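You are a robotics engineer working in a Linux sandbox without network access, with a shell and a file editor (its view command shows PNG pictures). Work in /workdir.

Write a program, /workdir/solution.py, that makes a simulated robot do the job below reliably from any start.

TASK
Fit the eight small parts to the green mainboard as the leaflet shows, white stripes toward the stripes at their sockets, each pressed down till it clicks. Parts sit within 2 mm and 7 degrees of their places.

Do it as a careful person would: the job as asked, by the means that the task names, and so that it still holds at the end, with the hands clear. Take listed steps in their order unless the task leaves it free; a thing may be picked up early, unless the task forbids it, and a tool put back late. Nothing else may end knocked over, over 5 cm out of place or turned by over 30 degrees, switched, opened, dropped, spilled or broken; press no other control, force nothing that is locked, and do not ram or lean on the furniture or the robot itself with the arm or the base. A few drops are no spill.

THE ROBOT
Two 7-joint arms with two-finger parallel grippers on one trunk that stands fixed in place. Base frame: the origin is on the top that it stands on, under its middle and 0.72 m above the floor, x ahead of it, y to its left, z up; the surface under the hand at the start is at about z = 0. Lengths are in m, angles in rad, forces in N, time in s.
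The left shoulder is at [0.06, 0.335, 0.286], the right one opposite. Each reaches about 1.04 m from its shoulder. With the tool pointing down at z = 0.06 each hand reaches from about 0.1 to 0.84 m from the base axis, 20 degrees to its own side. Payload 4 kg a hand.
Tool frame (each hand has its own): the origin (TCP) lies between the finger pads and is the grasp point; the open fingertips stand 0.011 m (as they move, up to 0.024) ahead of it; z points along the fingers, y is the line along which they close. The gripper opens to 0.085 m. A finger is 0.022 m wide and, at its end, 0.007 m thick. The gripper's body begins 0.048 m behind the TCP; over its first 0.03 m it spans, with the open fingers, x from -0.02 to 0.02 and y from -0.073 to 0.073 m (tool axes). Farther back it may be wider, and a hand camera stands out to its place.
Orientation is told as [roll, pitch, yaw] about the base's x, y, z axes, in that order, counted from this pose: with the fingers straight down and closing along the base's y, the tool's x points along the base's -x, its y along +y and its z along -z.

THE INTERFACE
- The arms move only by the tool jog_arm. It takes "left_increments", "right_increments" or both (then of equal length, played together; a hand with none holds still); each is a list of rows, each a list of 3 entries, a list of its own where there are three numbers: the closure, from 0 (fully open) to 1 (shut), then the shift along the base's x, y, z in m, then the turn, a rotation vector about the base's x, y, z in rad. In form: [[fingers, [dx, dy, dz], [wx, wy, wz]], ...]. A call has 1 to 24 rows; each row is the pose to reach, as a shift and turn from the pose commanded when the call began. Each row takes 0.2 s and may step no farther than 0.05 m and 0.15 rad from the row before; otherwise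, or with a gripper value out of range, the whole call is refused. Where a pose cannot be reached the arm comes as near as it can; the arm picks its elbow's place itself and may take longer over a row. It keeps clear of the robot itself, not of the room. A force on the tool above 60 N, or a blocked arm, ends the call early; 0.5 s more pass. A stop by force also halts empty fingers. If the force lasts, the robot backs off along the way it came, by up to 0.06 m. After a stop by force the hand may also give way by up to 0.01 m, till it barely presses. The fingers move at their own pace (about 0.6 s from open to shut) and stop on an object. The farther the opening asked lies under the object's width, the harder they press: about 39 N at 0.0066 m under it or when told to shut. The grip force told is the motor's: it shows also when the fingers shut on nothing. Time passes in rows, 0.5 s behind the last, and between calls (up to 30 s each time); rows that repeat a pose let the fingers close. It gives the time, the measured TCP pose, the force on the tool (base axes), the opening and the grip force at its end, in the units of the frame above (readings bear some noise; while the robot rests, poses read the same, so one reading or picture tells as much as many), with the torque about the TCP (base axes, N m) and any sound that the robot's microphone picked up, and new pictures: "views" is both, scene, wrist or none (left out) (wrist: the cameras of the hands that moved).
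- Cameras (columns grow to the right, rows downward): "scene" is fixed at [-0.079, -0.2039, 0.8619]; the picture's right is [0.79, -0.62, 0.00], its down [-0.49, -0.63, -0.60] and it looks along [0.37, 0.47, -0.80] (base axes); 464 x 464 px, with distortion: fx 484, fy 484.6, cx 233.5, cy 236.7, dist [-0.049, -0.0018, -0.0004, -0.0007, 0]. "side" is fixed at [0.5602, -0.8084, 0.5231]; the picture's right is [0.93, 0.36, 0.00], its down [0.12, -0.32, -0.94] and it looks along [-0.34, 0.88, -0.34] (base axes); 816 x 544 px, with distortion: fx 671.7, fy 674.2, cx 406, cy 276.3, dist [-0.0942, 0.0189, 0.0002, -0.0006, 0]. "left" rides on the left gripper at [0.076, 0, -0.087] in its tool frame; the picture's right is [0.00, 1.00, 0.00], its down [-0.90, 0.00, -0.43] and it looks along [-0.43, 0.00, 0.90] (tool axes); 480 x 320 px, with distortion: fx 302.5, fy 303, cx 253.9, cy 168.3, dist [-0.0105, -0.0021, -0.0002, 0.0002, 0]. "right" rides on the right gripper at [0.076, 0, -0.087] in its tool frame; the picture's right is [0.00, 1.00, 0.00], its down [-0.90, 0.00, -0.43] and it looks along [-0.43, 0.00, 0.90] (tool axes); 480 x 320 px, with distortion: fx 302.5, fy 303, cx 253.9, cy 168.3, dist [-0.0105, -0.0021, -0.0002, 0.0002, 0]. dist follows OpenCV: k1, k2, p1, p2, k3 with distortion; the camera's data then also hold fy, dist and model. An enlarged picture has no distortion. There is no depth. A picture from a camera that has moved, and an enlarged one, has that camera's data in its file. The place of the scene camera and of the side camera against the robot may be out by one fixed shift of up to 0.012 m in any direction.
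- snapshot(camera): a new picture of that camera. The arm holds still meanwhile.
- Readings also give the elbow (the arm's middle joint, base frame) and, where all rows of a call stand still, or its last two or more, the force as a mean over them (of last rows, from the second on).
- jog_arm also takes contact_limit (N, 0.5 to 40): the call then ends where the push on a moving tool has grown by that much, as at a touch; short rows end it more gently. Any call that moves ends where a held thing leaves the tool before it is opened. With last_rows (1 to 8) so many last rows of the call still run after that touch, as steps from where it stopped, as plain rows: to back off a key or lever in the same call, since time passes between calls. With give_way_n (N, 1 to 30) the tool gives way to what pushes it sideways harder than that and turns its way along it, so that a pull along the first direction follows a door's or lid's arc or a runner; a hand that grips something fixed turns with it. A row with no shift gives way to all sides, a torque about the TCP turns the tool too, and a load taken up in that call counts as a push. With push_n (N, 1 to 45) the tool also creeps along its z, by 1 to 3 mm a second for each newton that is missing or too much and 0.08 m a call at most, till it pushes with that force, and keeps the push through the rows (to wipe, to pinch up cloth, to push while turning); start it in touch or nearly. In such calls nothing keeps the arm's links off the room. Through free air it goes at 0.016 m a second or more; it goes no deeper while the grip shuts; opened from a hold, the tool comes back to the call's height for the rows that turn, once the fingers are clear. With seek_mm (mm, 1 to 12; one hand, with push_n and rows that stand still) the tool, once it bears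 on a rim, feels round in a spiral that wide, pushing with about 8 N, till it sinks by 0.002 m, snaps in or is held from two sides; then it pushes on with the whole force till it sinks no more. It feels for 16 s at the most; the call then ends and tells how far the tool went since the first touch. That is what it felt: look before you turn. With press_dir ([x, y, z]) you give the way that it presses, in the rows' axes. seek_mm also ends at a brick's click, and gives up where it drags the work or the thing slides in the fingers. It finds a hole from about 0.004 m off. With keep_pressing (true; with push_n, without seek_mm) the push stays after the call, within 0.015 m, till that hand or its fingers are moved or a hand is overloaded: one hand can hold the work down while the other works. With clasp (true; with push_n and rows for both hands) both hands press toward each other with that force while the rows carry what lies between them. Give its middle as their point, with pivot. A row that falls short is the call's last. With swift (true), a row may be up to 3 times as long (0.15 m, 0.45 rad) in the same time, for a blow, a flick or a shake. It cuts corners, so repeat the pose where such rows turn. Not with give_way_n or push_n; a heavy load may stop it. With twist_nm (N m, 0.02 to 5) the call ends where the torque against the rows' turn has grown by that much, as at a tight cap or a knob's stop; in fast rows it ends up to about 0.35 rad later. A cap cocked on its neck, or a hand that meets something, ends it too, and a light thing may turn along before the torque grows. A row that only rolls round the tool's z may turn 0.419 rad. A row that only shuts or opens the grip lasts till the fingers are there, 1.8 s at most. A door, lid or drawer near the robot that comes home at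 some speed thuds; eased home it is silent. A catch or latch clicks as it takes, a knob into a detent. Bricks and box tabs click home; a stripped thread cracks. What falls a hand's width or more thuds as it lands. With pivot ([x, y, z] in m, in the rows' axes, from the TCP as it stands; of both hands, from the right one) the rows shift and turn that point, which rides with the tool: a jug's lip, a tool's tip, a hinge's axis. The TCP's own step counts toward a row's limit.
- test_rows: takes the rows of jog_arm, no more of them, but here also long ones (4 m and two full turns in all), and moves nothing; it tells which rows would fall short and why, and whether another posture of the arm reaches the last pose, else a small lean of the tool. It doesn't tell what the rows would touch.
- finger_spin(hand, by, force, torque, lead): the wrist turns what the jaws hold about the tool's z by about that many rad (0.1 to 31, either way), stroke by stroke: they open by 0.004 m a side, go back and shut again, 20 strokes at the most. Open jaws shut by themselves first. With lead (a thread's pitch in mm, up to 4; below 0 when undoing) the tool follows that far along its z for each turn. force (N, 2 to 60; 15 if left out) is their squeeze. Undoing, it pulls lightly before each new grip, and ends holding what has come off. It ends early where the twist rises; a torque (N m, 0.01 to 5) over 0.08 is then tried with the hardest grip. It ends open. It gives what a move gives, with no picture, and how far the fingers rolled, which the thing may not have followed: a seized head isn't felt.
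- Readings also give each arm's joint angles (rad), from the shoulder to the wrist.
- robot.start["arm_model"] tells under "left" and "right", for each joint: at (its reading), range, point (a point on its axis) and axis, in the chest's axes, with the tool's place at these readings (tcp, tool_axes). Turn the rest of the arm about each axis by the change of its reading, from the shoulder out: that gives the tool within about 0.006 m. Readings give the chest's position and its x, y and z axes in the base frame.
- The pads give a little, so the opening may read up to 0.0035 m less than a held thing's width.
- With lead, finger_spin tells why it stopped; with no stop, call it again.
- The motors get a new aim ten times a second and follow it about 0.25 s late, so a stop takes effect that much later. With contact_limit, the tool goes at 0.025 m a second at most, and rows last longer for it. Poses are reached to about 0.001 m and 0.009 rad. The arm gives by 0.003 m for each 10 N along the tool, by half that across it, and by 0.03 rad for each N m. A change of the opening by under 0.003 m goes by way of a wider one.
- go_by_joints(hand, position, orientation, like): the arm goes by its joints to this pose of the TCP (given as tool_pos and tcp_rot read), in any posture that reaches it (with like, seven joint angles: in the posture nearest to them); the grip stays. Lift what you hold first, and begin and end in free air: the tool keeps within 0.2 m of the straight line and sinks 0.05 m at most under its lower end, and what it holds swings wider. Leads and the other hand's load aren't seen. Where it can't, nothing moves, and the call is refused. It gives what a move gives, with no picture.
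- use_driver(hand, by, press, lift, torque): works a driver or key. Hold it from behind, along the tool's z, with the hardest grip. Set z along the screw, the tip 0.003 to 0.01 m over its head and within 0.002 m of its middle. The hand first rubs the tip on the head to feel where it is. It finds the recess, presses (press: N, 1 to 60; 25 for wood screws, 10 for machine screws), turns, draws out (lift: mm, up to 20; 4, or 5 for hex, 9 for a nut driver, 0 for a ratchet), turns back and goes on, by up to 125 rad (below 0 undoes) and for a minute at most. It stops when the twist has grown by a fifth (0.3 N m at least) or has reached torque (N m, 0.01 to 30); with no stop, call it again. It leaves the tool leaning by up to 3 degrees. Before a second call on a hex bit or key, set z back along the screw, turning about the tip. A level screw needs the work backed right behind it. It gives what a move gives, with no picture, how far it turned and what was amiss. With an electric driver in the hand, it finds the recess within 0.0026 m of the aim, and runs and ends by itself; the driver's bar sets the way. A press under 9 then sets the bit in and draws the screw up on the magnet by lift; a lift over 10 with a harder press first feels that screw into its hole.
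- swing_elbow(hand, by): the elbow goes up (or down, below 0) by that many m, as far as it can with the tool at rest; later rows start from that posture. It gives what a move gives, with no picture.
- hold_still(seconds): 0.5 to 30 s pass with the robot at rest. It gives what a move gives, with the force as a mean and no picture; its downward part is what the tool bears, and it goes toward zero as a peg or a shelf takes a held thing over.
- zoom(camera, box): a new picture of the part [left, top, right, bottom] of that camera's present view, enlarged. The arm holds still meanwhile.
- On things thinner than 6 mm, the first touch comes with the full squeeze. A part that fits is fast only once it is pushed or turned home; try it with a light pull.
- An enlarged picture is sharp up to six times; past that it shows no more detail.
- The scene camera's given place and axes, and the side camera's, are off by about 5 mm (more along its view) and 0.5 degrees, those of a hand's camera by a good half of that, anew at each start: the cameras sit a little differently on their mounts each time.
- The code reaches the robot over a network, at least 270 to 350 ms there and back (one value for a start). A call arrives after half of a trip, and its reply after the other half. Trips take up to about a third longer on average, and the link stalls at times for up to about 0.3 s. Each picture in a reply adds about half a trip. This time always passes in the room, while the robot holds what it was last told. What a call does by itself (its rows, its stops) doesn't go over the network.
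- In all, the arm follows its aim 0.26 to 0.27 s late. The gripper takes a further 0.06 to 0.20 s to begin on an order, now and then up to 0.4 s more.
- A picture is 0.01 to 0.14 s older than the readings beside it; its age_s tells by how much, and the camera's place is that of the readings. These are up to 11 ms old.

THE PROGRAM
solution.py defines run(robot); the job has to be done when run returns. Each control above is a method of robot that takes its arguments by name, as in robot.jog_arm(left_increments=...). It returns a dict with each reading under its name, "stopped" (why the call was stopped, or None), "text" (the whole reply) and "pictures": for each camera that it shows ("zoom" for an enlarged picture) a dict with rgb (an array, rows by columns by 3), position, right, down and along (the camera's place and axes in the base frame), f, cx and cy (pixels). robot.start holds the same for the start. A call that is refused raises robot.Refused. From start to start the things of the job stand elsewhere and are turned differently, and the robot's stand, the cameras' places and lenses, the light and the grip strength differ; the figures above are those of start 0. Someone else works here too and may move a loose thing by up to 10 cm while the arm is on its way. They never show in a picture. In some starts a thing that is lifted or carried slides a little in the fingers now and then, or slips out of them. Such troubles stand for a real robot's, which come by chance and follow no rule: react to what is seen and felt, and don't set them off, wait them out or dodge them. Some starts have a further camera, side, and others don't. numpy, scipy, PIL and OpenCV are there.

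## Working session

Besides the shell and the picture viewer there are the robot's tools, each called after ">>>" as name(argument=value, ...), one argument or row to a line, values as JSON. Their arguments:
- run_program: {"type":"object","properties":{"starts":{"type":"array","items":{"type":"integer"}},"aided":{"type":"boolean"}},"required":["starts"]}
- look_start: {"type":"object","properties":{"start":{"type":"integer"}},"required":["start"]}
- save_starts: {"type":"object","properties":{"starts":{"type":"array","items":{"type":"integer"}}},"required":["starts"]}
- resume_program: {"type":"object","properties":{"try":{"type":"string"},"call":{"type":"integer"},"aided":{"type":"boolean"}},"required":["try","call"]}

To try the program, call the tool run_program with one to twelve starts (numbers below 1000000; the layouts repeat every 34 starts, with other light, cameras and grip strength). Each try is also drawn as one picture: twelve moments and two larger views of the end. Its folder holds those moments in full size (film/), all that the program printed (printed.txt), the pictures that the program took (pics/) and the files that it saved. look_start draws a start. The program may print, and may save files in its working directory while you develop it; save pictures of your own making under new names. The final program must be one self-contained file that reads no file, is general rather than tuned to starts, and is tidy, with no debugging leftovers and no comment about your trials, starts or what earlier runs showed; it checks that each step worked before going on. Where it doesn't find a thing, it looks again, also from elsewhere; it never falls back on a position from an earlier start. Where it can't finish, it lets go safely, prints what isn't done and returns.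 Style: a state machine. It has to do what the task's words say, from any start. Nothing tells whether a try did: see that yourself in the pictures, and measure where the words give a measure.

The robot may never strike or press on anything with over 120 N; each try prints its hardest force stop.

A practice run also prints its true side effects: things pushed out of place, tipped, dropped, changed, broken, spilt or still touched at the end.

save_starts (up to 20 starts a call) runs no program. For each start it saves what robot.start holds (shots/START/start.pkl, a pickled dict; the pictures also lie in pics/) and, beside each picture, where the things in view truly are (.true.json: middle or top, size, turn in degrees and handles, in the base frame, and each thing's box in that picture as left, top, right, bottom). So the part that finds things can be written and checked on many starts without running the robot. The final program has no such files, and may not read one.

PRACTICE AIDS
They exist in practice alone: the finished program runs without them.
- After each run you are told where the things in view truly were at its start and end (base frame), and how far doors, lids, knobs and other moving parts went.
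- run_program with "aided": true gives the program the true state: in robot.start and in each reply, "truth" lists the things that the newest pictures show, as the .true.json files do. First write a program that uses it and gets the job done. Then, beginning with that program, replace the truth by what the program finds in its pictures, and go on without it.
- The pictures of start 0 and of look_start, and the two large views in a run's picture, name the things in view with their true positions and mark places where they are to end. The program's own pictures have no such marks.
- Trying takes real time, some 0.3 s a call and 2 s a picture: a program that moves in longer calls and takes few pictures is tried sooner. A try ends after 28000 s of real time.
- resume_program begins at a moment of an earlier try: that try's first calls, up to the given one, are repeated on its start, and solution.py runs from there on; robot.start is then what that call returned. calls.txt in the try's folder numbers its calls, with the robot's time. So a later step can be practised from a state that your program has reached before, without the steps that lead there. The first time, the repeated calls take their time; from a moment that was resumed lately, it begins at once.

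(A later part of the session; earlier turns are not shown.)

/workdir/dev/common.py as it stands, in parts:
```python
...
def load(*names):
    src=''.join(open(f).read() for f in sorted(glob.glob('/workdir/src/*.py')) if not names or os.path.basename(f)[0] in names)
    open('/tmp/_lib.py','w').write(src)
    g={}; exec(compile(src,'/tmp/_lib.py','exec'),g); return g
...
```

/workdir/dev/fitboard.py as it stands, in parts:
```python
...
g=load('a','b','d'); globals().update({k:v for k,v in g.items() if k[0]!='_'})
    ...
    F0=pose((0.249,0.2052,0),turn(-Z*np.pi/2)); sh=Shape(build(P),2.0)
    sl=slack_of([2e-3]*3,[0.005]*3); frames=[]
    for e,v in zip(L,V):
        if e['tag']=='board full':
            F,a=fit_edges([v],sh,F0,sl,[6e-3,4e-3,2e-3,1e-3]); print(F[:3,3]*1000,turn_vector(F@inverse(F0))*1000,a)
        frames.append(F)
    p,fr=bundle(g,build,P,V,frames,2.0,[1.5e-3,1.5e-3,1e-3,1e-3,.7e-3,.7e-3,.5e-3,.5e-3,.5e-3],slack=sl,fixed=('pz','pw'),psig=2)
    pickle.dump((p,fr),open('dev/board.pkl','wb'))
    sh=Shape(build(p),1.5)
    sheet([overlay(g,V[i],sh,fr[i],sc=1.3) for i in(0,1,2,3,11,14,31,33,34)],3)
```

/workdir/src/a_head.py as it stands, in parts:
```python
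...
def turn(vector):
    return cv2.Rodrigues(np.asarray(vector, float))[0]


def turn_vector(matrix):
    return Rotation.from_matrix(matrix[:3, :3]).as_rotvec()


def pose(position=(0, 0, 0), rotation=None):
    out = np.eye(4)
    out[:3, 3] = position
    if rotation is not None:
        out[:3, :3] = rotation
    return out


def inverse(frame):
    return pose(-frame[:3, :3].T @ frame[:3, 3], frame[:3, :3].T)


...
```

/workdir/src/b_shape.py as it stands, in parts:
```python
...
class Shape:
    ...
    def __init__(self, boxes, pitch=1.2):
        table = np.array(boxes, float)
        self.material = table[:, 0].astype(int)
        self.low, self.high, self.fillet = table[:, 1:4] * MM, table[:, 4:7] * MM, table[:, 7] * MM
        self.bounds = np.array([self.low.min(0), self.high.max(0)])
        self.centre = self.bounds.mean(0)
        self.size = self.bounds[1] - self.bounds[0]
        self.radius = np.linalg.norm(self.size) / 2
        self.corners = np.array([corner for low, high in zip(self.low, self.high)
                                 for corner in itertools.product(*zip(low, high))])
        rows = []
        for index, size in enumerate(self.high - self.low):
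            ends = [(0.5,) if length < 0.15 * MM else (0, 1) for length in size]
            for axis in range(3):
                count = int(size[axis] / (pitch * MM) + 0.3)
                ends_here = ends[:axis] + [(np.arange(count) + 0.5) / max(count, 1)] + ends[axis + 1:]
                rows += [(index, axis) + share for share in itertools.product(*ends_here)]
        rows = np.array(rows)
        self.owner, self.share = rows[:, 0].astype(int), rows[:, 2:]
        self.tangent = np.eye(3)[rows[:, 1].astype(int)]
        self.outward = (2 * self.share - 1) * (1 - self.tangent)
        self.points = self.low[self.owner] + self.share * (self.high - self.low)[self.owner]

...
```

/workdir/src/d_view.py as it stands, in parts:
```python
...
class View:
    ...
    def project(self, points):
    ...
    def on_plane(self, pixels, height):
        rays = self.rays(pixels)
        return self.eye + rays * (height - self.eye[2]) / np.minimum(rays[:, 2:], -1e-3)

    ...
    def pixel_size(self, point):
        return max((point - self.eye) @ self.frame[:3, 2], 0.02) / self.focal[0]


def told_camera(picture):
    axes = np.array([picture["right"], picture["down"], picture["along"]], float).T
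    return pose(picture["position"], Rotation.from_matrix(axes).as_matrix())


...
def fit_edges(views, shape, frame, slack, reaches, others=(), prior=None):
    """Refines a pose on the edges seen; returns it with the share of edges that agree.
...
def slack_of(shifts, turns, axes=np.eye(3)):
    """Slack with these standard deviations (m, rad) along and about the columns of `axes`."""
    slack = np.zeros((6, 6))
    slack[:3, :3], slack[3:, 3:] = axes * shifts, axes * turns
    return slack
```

View /workdir/view/a.png

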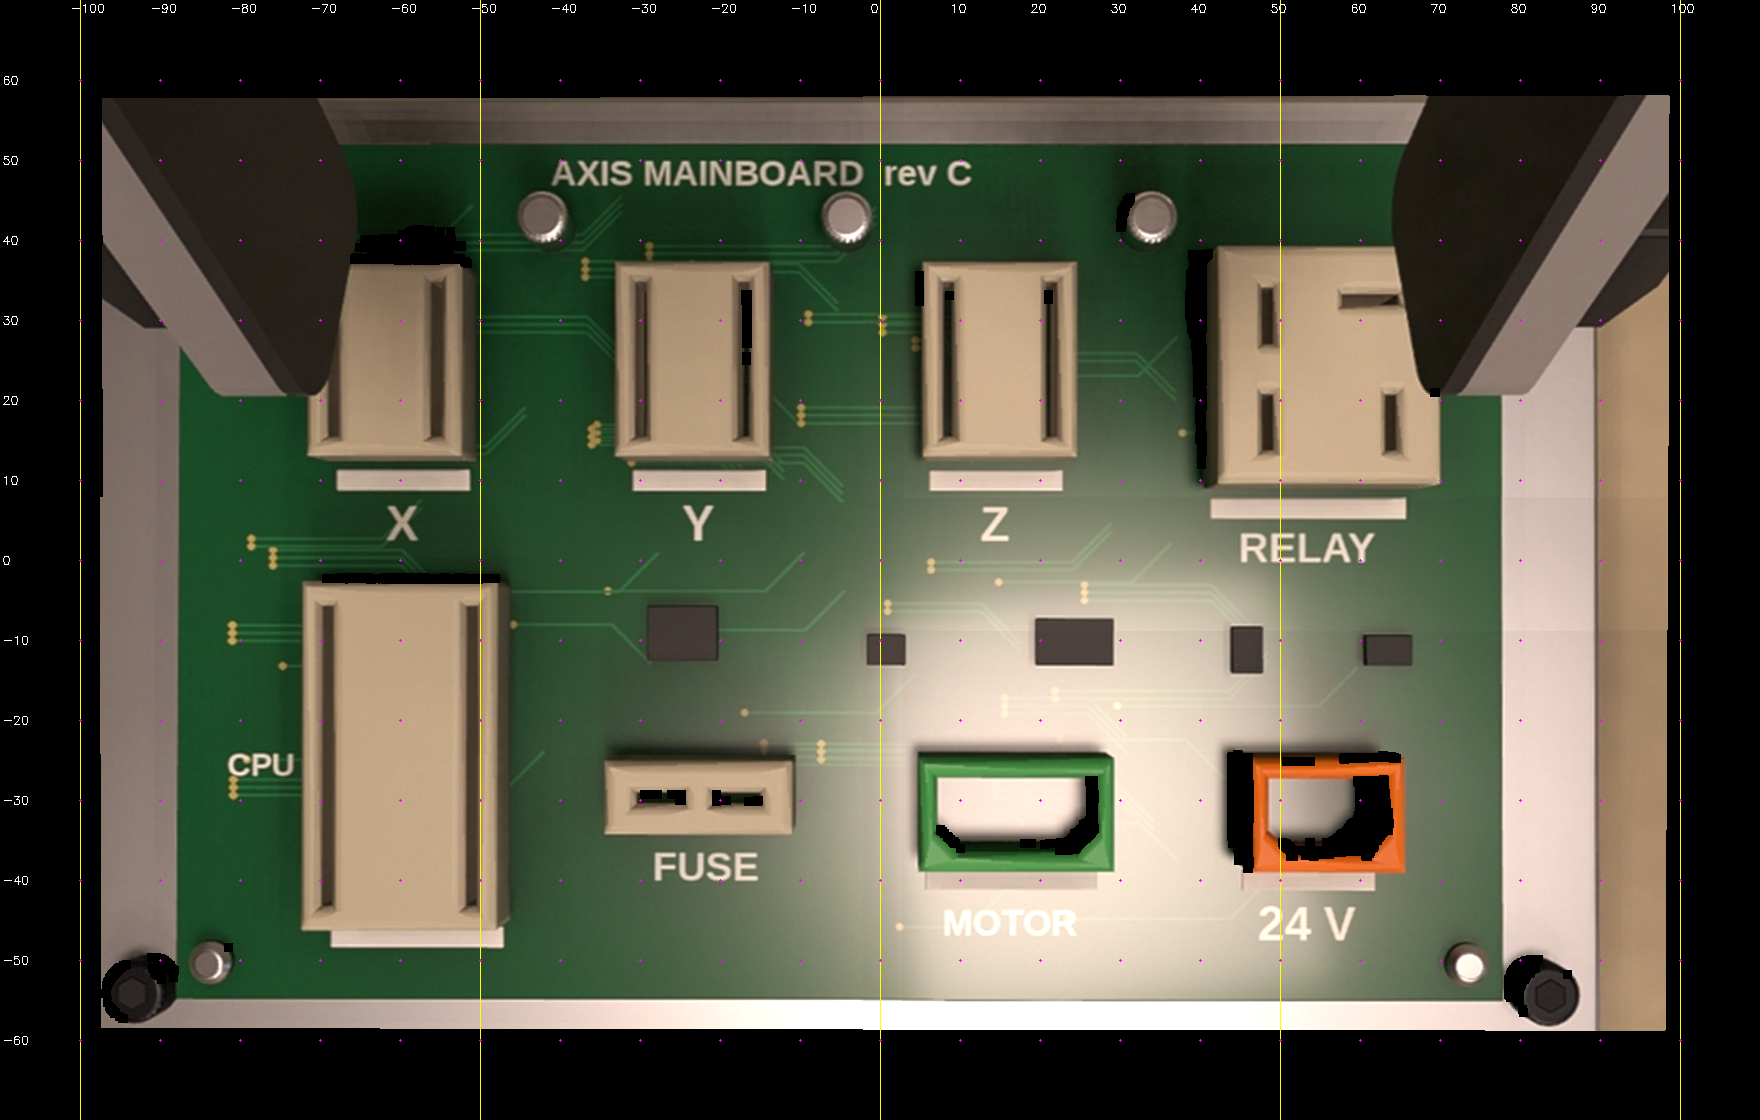

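```bash
cd /workdir; rm -f view/a.png; sed -i 's/        rows = np.array(rows)$/        rows = np.reshape(rows, (-1, 5))/' src/b_shape.py; time python3 dev/fitboard.py
```

```text
[248.876 205.418   0.082] [ 0.752 -0.429 -0.133] 0.528974633148194
[251.037 205.318  -1.975] [1.288 3.782 1.535] 0.5498625471947831
[253.39  205.179  -2.724] [-1.481  5.331  0.628] 0.5184455144000967
[250.816 202.822  -2.151] [-1.342 -0.676  0.932] 0.570999773778134
[249.634 202.791   0.108] [-2.333 -0.999 -0.753] 0.1500138657411858
[248.86  201.492  -0.06 ] [ 4.309 -0.359 -0.161] 0.19233920986034694
[252.565 204.341  -3.173] [-2.811  3.069 -2.309] 0.458389743756465
[249.816 204.861  -1.591] [-0.286 -0.391 -0.91 ] 0.13955711090219114
[250.642 202.798  -1.82 ] [1.495 0.399 1.236] 0.26067205794044135
[249.854 204.73    1.488] [-1.043  0.134 -0.069] 0.15737703385504925
[250.689 207.136  -1.727] [0.586 0.966 4.318] 0.26518435493998715
[251.793 204.326  -0.097] [-1.04   0.055  0.934] 0.2647802943066111
{'pd': (112.36, 0.08), 'bw': (198.39, 0.43), 'bd': (124.25, 0.22), 'bz': (4.79, 0.24), 'x1': (-57.34, 0.06), 'x2': (-18.41, 0.06), 'x3': (20.58, 0.06), 'dy': (26.82, 0.04), 'dw': (19.31, 0.04), 'dd': (24.43, 0.06), 'dz': (21.18, 0.06), 'dsx': (6.51, 0.02), 'dsw': (1.76, 0.03), 'dsd': (20.34, 0.17), 'rx': (61.59, 0.05), 'ry': (25.78, 0.05), 'rw': (27.61, 0.07), 'rd': (29.61, 0.07), 'rz': (23.16, 0.08), 'cx': (-55.42, 0.06), 'cy': (-23.42, 0.05), 'cw': (24.5, 0.06), 'cd': (43.96, 0.07), 'cz': (21.12, 0.07), 'csx': (9.12, 0.02), 'csd': (37.89, 0.22), 'fx': (-17.58, 0.08), 'fy': (-28.58, 0.05), 'fw': (23.45, 0.13), 'fd': (9.13, 0.08), 'fz': (22.11, 0.1), 'fsx': (4.83, 0.1), 'fsw': (6.04, 0.21), 'fsd': (1.53, 0.12), 'mx': (22.54, 0.08), 'my': (-30.57, 0.05), 'mw': (24.4, 0.11), 'md': (14.22, 0.06), 'mz':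 (22.16, 0.09), 'ox': (61.55, 0.06), 'oy': (-30.61, 0.05), 'ow': (19.41, 0.1), 'sg': (2.63, 0.03), 'sd': (2.77, 0.03), 'sw1': (17.57, 0.16), 'sw2': (25.77, 0.19), 'sw3': (22.69, 0.4), 'sw4': (22.7, 0.3), 'sw5': (17.58, 0.26), 'sz': (13.57, 0.06), 'r1x': (-7.7, 0.09), 'r1y': (6.03, 0.15), 'r2x': (-7.74, 0.07), 'r2y': (-7.33, 0.15), 'r3x': (7.69, 0.08), 'r3y': (-7.33, 0.15), 'r4x': (5.09, 0.17), 'r4y': (7.97, 0.1), 'rsw': (1.69, 0.08), 'rsd': (7.14, 0.16), 'c1x': (-20.6, 0.09), 'c1y': (-8.0, 0.08), 'c1w': (9.34, 0.14), 'c1d': (7.17, 0.15), 'c2x': (6.07, 0.11), 'c2y': (-10.09, 0.08), 'c2w': (5.22, 0.2), 'c2d': (4.16, 0.15), 'c3x': (30.73, 0.08), 'c3y': (-9.08, 0.06), 'c3w': (10.29, 0.12), 'c3d': (6.14, 0.11), 'c4x': (53.31, 0.08), 'c4y': (-10.13, 0.09), 'c4w': (4.1, 0.13), 'c4d': (6.2, 0.16), 'c5x': (71.78, 0.1), 'c5y': (-10.14, 0.08), 'c5w': (6.16, 0.18), 'c5d': (4.13, 0.14), 'chz': (14.69, 0.08)}
agree [0.66 0.59 0.73 0.71 0.71 0.71 0.78 0.77 0.75 0.73 0.63 0.72 0.74 0.7  0.72 0.72 0.76 0.77 0.69 0.71 0.15 0.17 0.12 0.12 0.14 0.36 0.22 0.29 0.2  0.29 0.57 0.66 0.67
 0.65 0.67 0.12 0.1  0.09 0.11 0.11 0.34 0.14 0.33 0.34 0.41 0.16 0.11 0.08 0.18 0.18 0.34 0.22 0.3  0.31 0.42 0.32 0.4  0.36 0.37 0.38]
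real	0m35.019s
user	1m2.035s
sys	0m0.454s
```

View /workdir/view/a.png

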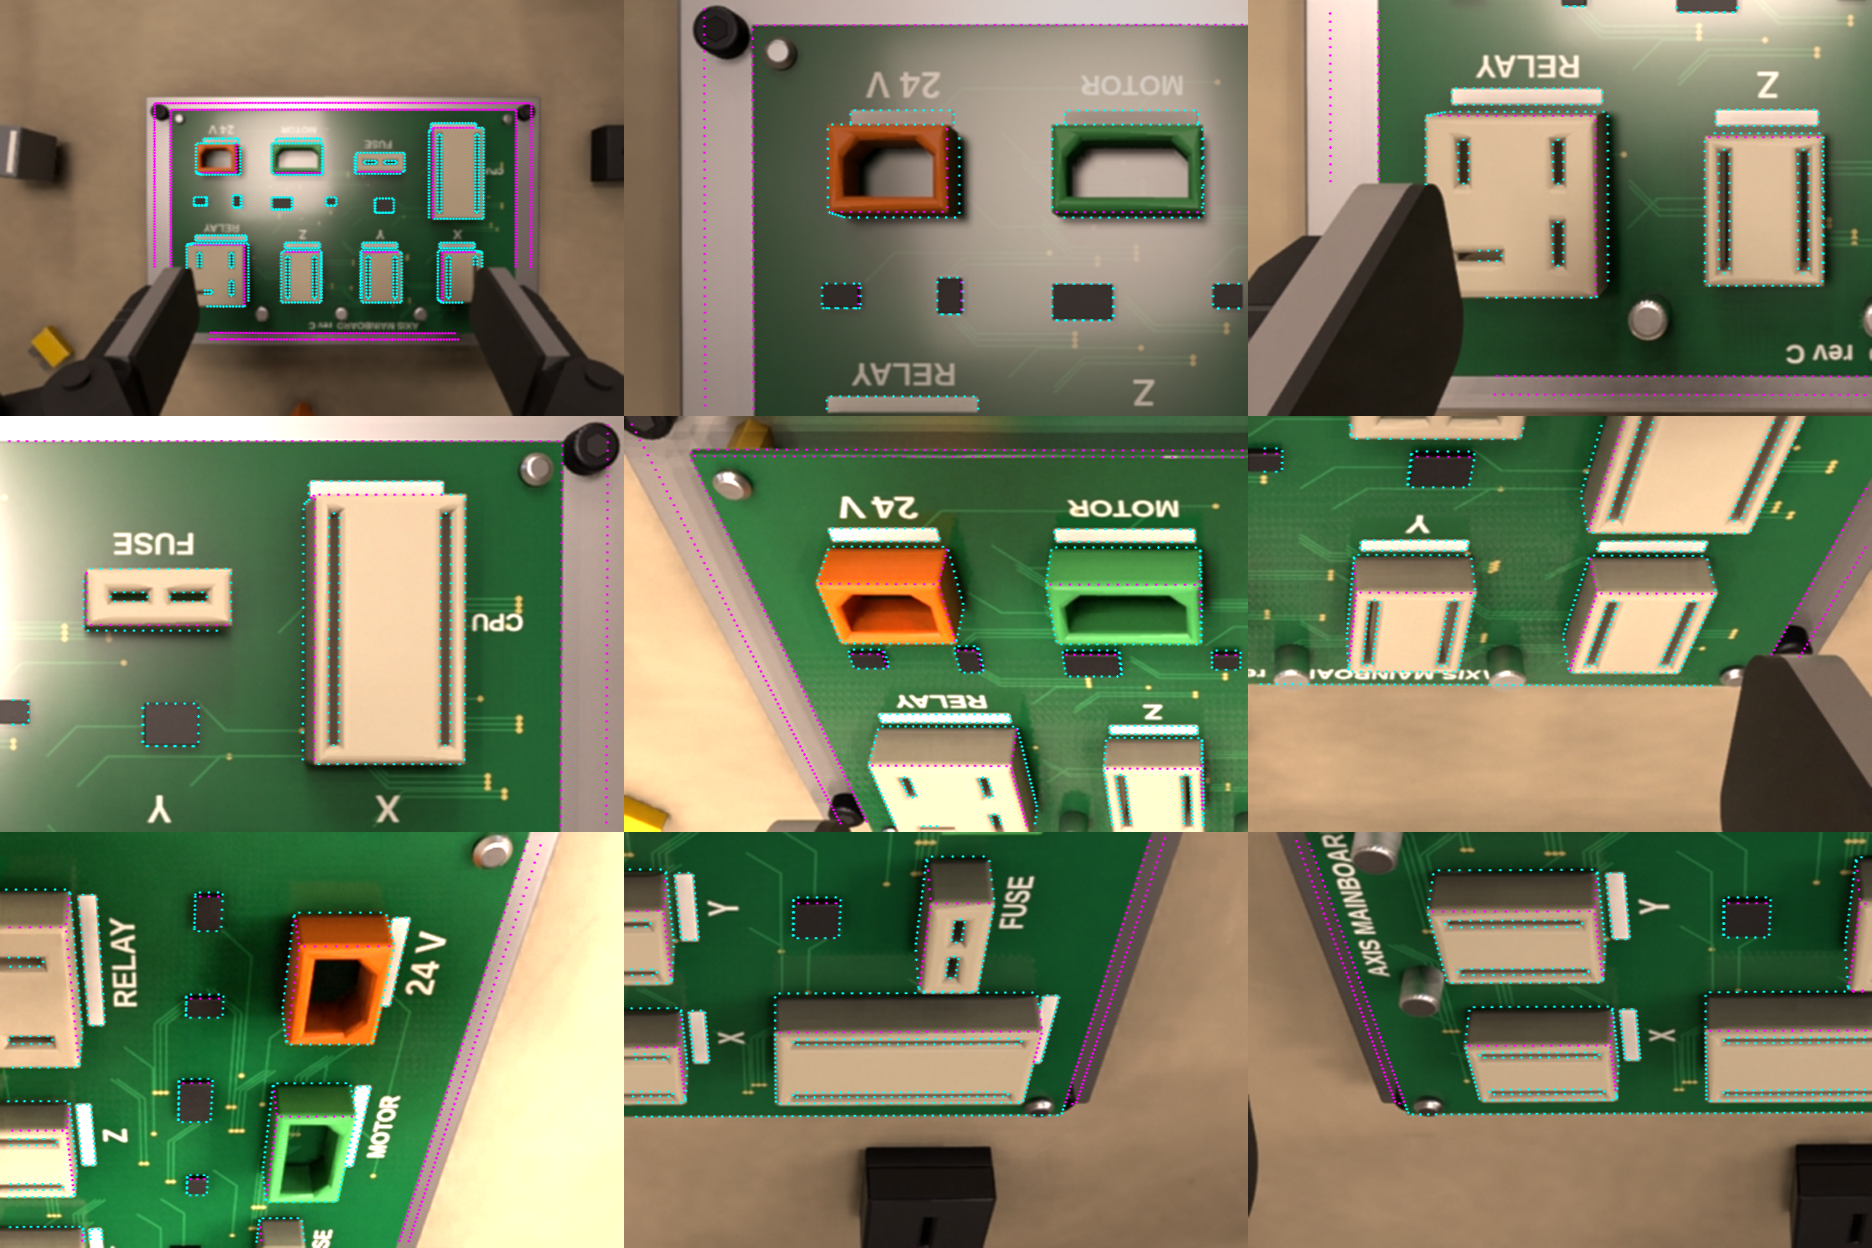

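```bash
cd /workdir; rm -f view/a.png; cat >> dev/fitmodel.py <<'E'
def shift_search(g,view,shape,frame,span,grain):
    c=g['apply'](frame,shape.centre); px=view.pixel_size(c); k=max(grain/px,1.0)
    T=g['tone'](cv2.GaussianBlur(view.rgb,(0,0),k))*np.float32([1,1,.7])
    gx=cv2.Sobel(T,-1,1,0)*k/8; gy=cv2.Sobel(T,-1,0,1)*k/8
    m=np.sqrt((gx**2+gy**2).sum(-1,keepdims=True)+0.05**2); G=np.concatenate([gx/m,gy/m],-1)
    o=g['Outline'](view,shape,frame); P=g['apply'](frame,o.points); u=view.project(P); n=g['unit'](view.project(P+1e-3*o.across@frame[:3,:3].T)-u)
    W=np.hstack([o.contrast*n[:,:1],o.contrast*n[:,1:]])*o.weight[:,None]
    s=np.arange(-span,span+1e-9,grain*0.7)/px; S=np.stack(np.meshgrid(s,s),-1).reshape(-1,2)
    q=np.clip(np.round(u[:,None]+S).astype(int),0,view.size-1)
    sc=np.einsum('nkc,nc->k',G[q[...,1],q[...,0]],W)
    u0=view.project(c); a=view.on_plane(np.array([u0,u0+S[sc.argmax()]]),c[2])
    return g['shifted'](frame,a[1]-a[0])
E
python3 - <<'E'
import pickle,re
p,_=pickle.load(open('/workdir/dev/board.pkl','rb'))
s=170/174
q={k:(round(float(v*s),2) if k not in('pz','dz','rz','cz','fz','mz','sz','chz','bz') else round(float(13.6+(v-13.6)*s),2)) for k,v in p.items()}
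q['bw']=206;q['bd']=130
src=open('/workdir/dev/fitboard.py').read()
src=re.sub(r'P=dict\(.*?chz=15\)','P='+repr(q),src,flags=re.S)
src=src.replace("F,a=fit_edges([v],sh,F0,sl,[6e-3,4e-3,2e-3,1e-3])","F,a=fit_edges([v],sh,shift_search(g,v,sh,F0,0.012,0.001),sl,[4e-3,2e-3,2e-3,1e-3])").replace("sl=slack_of([2e-3]*3,[0.005]*3)","sl=slack_of([4e-3]*3,[0.01]*3)")
src=src.replace("(0,1,2,3,11,14,31,33,34)],3)","(0,22,35,45)],2)").replace("[1.5e-3,1.5e-3,1e-3","[3e-3,2e-3,1.5e-3,1.5e-3,1e-3")
open('/workdir/dev/fitboard.py','w').write(src)
E
export OMP_NUM_THREADS=1 OPENBLAS_NUM_THREADS=1; time python3 dev/fitboard.py
cat > dev/cal0.py <<'E'
from fitboard import *
from scipy.optimize import least_squares
p,fr=pickle.load(open('dev/board.pkl','rb'))
L=[e for e in pickle.load(open('runs/006_start0/log.pkl','rb')) if e['tag'] in('board full','board')]
R0=np.diag([-1.,1,-1])
C=[told_camera(e['pic']) for e in L]; T=[pose(e['read']['right_tool_pos'],Rotation.from_euler('xyz',e['read']['right_tcp_rot']).as_matrix()@R0) for e in L]
Bc=[inverse(c)@f for c,f in zip(C,fr)]
def P6(x): return pose(x[:3],turn(x[3:]))
F0=pose((0.25,0.205,0),turn(-Z*np.pi/2)); M0=inverse(T[0])@C[0]
for name,idx in(('full',range(0,60,5)),('zoom',[i for i in range(60) if i%5])):
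  for mode in('tool','cam','cam+base'):
    def res(x):
        out=[]
        for i in idx:
            if mode=='tool': cam=T[i]@M0@P6(x[:6])
            else: cam=C[i]@P6(x[:6])
            if mode=='cam+base': cam=pose(cam[:3,3],turn(x[12:15])@cam[:3,:3])
            D=inverse(F0@P6(x[6:12]))@cam@Bc[i]
            out.append(np.r_[D[:3,3]+np.cross(turn_vector(D),[0,0,.02]),turn_vector(D)*0.05])
        return np.r_[np.ravel(out),x[12:]*1e-3]*1000
    r=least_squares(res,np.zeros(15)); e=r.fun[:-3].reshape(-1,6)
    print(name,mode,r.x*1000,'rms',e.std(0))
    if mode=='cam+base' and name=='full': print(e)
E
python3 dev/cal0.py
```

```text
[248.721 205.269   3.692] [-0.127  0.277 -0.674] 0.6563025439452672
[249.503 205.235   1.306] [ 0.529  4.211 -0.839] 0.7145340001051649
[250.711 205.222  -0.446] [ 1.031  6.527 -0.586] 0.6456670198274155
[249.54  201.549   1.512] [-4.33   1.053 -0.537] 0.6962650279568321
[252.519 198.794   3.794] [-6.529 -6.813  0.066] 0.6469875277318019
[252.688 199.548   1.894] [-5.847 -3.946 -0.649] 0.6609794113967178
[252.561 201.11    0.083] [-3.784 -1.029 -0.397] 0.5660159879080384
[255.865 199.849   2.106] [-1.616 -8.429 -0.91 ] 0.6244082743693311
[257.824 202.841   0.977] [ 2.986 -8.02  -1.579] 0.5926901603886767
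[255.224 208.943   3.74 ] [ 7.861 -3.156 -0.07 ] 0.6968776343947569
[255.245 208.544   1.754] [ 8.175 -2.82  -0.242] 0.6235921617362369
[251.233 208.557   2.884] [ 5.674 -1.026 -0.368] 0.6212229415751468
{'pd': (109.91, 0.07), 'bw': (204.97, 0.18), 'bd': (129.45, 0.11), 'bz': (1.79, 0.12), 'x1': (-56.41, 0.06), 'x2': (-18.19, 0.06), 'x3': (20.07, 0.05), 'dy': (26.27, 0.04), 'dw': (18.93, 0.04), 'dd': (24.11, 0.04), 'dz': (20.38, 0.05), 'dsx': (6.4, 0.01), 'dsw': (1.74, 0.02), 'dsd': (19.4, 0.1), 'rx': (60.21, 0.05), 'ry': (25.26, 0.04), 'rw': (27.08, 0.05), 'rd': (29.1, 0.06), 'rz': (22.53, 0.07), 'cx': (-54.47, 0.06), 'cy': (-23.0, 0.04), 'cw': (23.93, 0.05), 'cd': (43.27, 0.07), 'cz': (20.44, 0.06), 'csx': (8.94, 0.02), 'csd': (37.26, 0.13), 'fx': (-17.32, 0.07), 'fy': (-28.03, 0.04), 'fw': (22.85, 0.1), 'fd': (8.99, 0.06), 'fz': (21.53, 0.08), 'fsx': (4.73, 0.06), 'fsw': (5.95, 0.12), 'fsd': (1.47, 0.07), 'mx': (22.03, 0.07), 'my': (-29.99, 0.05), 'mw': (23.82, 0.1), 'md': (13.92, 0.05), 'mz': (21.85, 0.08), 'ox': (60.18, 0.05), 'oy': (-30.01, 0.05), 'ow': (18.97, 0.07), 'sg': (2.65, 0.35), 'sd': (2.97, 0.51), 'sw1': (17.16, 2.0), 'sw2': (25.23, 1.96), 'sw3': (22.48, 0.92), 'sw4': (22.38, 1.3), 'sw5': (17.29, 0.86), 'sz': (13.52, 0.69), 'r1x': (-7.5, 0.06), 'r1y': (5.95, 0.1), 'r2x': (-7.51, 0.05), 'r2y': (-7.12, 0.09), 'r3x': (7.59, 0.06), 'r3y': (-7.14, 0.1), 'r4x': (5.01, 0.1), 'r4y': (7.86, 0.06), 'rsw': (1.72, 0.06), 'rsd': (7.05, 0.1), 'c1x': (-20.16, 0.07), 'c1y': (-7.96, 0.06), 'c1w': (9.08, 0.1), 'c1d': (6.74, 0.09), 'c2x': (5.94, 0.1), 'c2y': (-9.9, 0.08), 'c2w': (5.04, 0.17), 'c2d': (4.05, 0.14), 'c3x': (29.99, 0.06), 'c3y': (-8.93, 0.05), 'c3w': (10.15, 0.09), 'c3d': (5.87, 0.07), 'c4x': (52.09, 0.06), 'c4y': (-9.93, 0.06), 'c4w': (4.13, 0.09), 'c4d': (5.96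, 0.11), 'c5x': (70.19, 0.07), 'c5y': (-9.97, 0.06), 'c5w': (6.13, 0.11), 'c5d': (4.03, 0.09), 'chz': (14.42, 0.07)}
agree [0.7  0.62 0.76 0.73 0.75 0.74 0.76 0.77 0.76 0.74 0.66 0.7  0.64 0.73 0.7  0.72 0.75 0.73 0.73 0.74 0.68 0.63 0.7  0.73 0.75 0.68 0.71 0.76 0.75 0.74 0.58 0.62 0.68
 0.6  0.63 0.65 0.68 0.61 0.75 0.69 0.63 0.48 0.7  0.76 0.72 0.7  0.73 0.77 0.75 0.76 0.64 0.69 0.74 0.68 0.74 0.65 0.66 0.78 0.73 0.75]
full tool [-0.337  4.272 -0.838 -8.115  1.143 -3.641  0.207  4.941  4.712  5.619  2.142  2.578  0.     0.     0.   ] rms [0.173 0.134 0.189 0.141 0.068 0.04 ]
full cam [-1.657  3.525 -0.838 -8.209  2.05  -0.614  1.051  3.882  4.485  4.664  2.704  0.403  0.     0.     0.   ] rms [0.121 0.14  0.24  0.16  0.058 0.042]
full cam+base [-1.64   3.527 -0.831 -8.16   1.767 -0.612  1.252  4.182  4.476  6.393  1.524  0.767 -1.114 -1.713  0.467] rms [0.131 0.146 0.185 0.159 0.059 0.04 ]
[[ 0.069  0.101 -0.163  0.145  0.027 -0.033]
 [ 0.077  0.103 -0.164 -0.283  0.004 -0.018]
 [-0.043 -0.181 -0.044 -0.325 -0.032  0.074]
 [ 0.151 -0.276  0.065 -0.147 -0.025  0.018]
 [ 0.051 -0.033 -0.032  0.148  0.013 -0.001]
 [-0.11   0.122  0.231  0.051  0.056  0.016]
 [-0.302 -0.046 -0.124  0.005  0.043  0.042]
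 [ 0.036  0.108  0.446  0.069  0.093 -0.004]
 [-0.102  0.027 -0.237  0.008  0.052 -0.094]
 [ 0.079  0.133 -0.122  0.045 -0.134 -0.029]
 [ 0.195  0.166  0.096  0.1   -0.057  0.027]
 [-0.101 -0.222  0.049  0.183 -0.042  0.003]]
zoom tool [-0.228  4.263 -1.009 -8.678  0.47  -3.165  0.193  5.014  4.932  4.447  1.91   1.966  0.     0.     0.   ] rms [0.184 0.188 0.285 0.171 0.152 0.065]
zoom cam [-1.541  3.468 -0.921 -8.972  1.298  0.157  1.023  3.947  4.647  3.468  2.544 -0.517  0.     0.     0.   ] rms [0.15  0.163 0.322 0.184 0.152 0.052]
zoom cam+base [-1.519  3.478 -0.894 -8.81   1.242 -0.448  1.186  4.43   4.638  6.202  1.554 -0.238 -0.918 -2.702 -0.238] rms [0.157 0.167 0.259 0.184 0.151 0.053]
real	0m42.872s
user	0m40.345s
sys	0m1.443s
```

View /workdir/view/a.png

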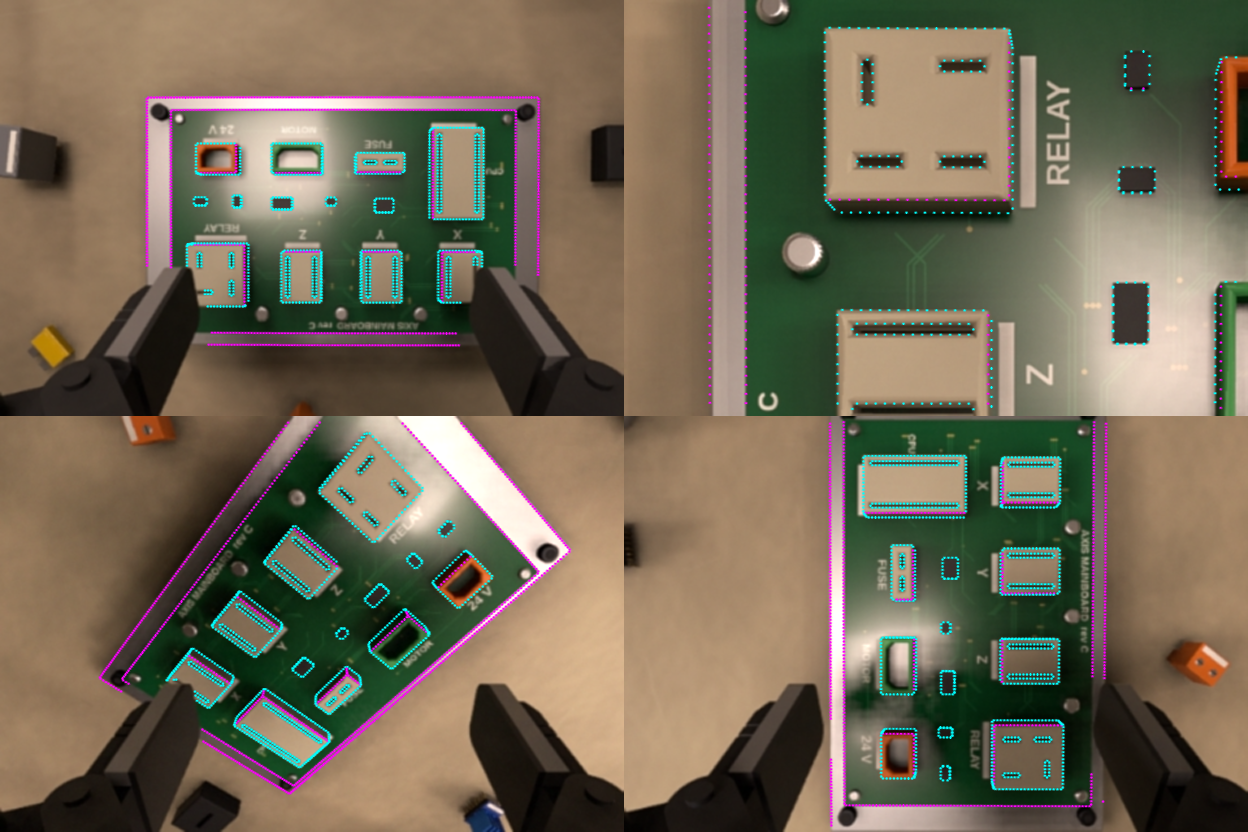

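```bash
cd /workdir; ls; ls src dev runs; cat src/a_head.py src/b_shape.py
```

```text
dev
pics
runs
shots
solution.py
src
start0
view
dev:
board.pkl
cal0.py
common.py
ex_base.py
ex_kin.py
fitboard.py
fitmodel.py
k0.py
k1.py
lay.py
lay2.py
mo.py
mont.py
r2.py
rect.py

runs:
003_start4
004_start4
005_start0
006_start0

src:
a_head.py
b_shape.py
d_view.py
"""Fits the eight small parts to the mainboard in the leaflet's order.

Vision: the board and the parts are box models whose colours and edges are matched to the
hand cameras' pictures; each hand camera is calibrated on the board. Motion: grasps, postures
and paths are chosen with an arm model and a clearance model. The job is the state machine Job.
Poses are 4 x 4 matrices in the base frame; the box models are written in mm.
"""
import heapq
import itertools
import math

import cv2
import numpy as np
from scipy.spatial.transform import Rotation

MM = 0.001
X, Y, Z = np.eye(3)
HANDS = ("left", "right")


def turn(vector):
    return cv2.Rodrigues(np.asarray(vector, float))[0]


def turn_vector(matrix):
    return Rotation.from_matrix(matrix[:3, :3]).as_rotvec()


def pose(position=(0, 0, 0), rotation=None):
    out = np.eye(4)
    out[:3, 3] = position
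    if rotation is not None:
        out[:3, :3] = rotation
    return out


def inverse(frame):
    return pose(-frame[:3, :3].T @ frame[:3, 3], frame[:3, :3].T)


def apply(frame, points):
    return np.asarray(points) @ frame[:3, :3].T + frame[:3, 3]


def shifted(frame, shift):
    return pose(frame[:3, 3] + shift, frame[:3, :3])


def nudged(frame, step, pivot):
    """The frame shifted by step[:3] and turned by step[3:] about the pivot."""
    rotation = turn(step[3:])
    return pose(pivot + step[:3] + rotation @ (frame[:3, 3] - pivot), rotation @ frame[:3, :3])


def apart(first, second):
    """Distance and angle between two poses."""
    cosine = (np.trace(first[:3, :3].T @ second[:3, :3]) - 1) / 2
    return np.linalg.norm(first[:3, 3] - second[:3, 3]), math.acos(np.clip(cosine, -1, 1))


def unit(vectors):
    return vectors / np.maximum(np.linalg.norm(vectors, axis=-1, keepdims=True), 1e-12)


# ---------------------------------------------------------------- box models

COLOURS = {
    "table": (165, 150, 122), "white": (215, 213, 210), "black": (32, 32, 32),
    "blue": (38, 80, 150), "navy": (40, 52, 115), "red": (150, 32, 28),
    "orange": (205, 105, 38), "green": (60, 150, 68), "yellow": (205, 172, 35),
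    "grey": (88, 90, 94), "brass": (125, 95, 35), "metal": (165, 165, 168),
    "pcb": (28, 90, 48), "ivory": (185, 180, 160), "slot": (70, 66, 56), "hand": (40, 40, 40),
}
MATERIAL = {name: index for index, name in enumerate(COLOURS)}


def box(material, x, y, width, depth, foot, top, fillet=0.0):
    return (MATERIAL[material], x - width / 2, y - depth / 2, foot,
            x + width / 2, y + depth / 2, top, fillet)


def decal(material, x, y, width, depth, height):
    return box(material, x, y, width, depth, height - 0.02, height + 0.06)


class Shape:
    """Axis-parallel boxes with a material each, and sample points along their edges."""

    def __init__(self, boxes, pitch=1.2):
        table = np.array(boxes, float)
        self.material = table[:, 0].astype(int)
        self.low, self.high, self.fillet = table[:, 1:4] * MM, table[:, 4:7] * MM, table[:, 7] * MM
        self.bounds = np.array([self.low.min(0), self.high.max(0)])
        self.centre = self.bounds.mean(0)
        self.size = self.bounds[1] - self.bounds[0]
        self.radius = np.linalg.norm(self.size) / 2
        self.corners = np.array([corner for low, high in zip(self.low, self.high)
                                 for corner in itertools.product(*zip(low, high))])
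        rows = []
        for index, size in enumerate(self.high - self.low):
            ends = [(0.5,) if length < 0.15 * MM else (0, 1) for length in size]
            for axis in range(3):
                count = int(size[axis] / (pitch * MM) + 0.3)
                ends_here = ends[:axis] + [(np.arange(count) + 0.5) / max(count, 1)] + ends[axis + 1:]
                rows += [(index, axis) + share for share in itertools.product(*ends_here)]
        rows = np.reshape(rows, (-1, 5))
        self.owner, self.share = rows[:, 0].astype(int), rows[:, 2:]
        self.tangent = np.eye(3)[rows[:, 1].astype(int)]
        self.outward = (2 * self.share - 1) * (1 - self.tangent)
        self.points = self.low[self.owner] + self.share * (self.high - self.low)[self.owner]

    def cast(self, origin, rays):
        """Range, box and face axis of what each ray meets first; the range is inf at a miss."""
        with np.errstate(divide="ignore", invalid="ignore"):
            slope = (1 / rays).astype(np.float32)
            low, high = (self.low - origin).astype(np.float32), (self.high - origin).astype(np.float32)
            entries, leave = [], np.inf
            for axis in range(3):
                first, second = slope[:, axis, None] * low[:, axis], slope[:, axis, None] * high[:, axis]
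                entries.append(np.minimum(first, second))
                leave = np.minimum(leave, np.maximum(first, second))
            enter = np.maximum(np.maximum(entries[0], entries[1]), entries[2])
            enter = np.where((enter <= leave) & (enter > 0), enter, np.inf)
        rows, hit = np.arange(len(rays)), enter.argmin(1)
        return enter[rows, hit], hit, np.argmax([entry[rows, hit] for entry in entries], axis=0)


def cast_scene(bodies, origin, rays):
    """Range, material, face axis and body of the first hit among (shape, pose) bodies."""
    count = len(rays)
    reach, material = np.full(count, np.inf), np.zeros(count, int)
    face, body = np.zeros(count, int), np.full(count, -1)
    for index, (shape, frame) in enumerate(bodies):
        start, local = apply(inverse(frame), origin), rays @ frame[:3, :3]
        middle = shape.centre - start
        near = np.flatnonzero(middle @ middle - (local @ middle) ** 2 < shape.radius ** 2)
        if len(near):
            distance, hit, axis = shape.cast(start, local[near])
            first = distance < reach[near]
            near = near[first]
            reach[near], material[near] = distance[first], shape.material[hit[first]]
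            face[near], body[near] = axis[first], index
    return reach, material, face, body
```

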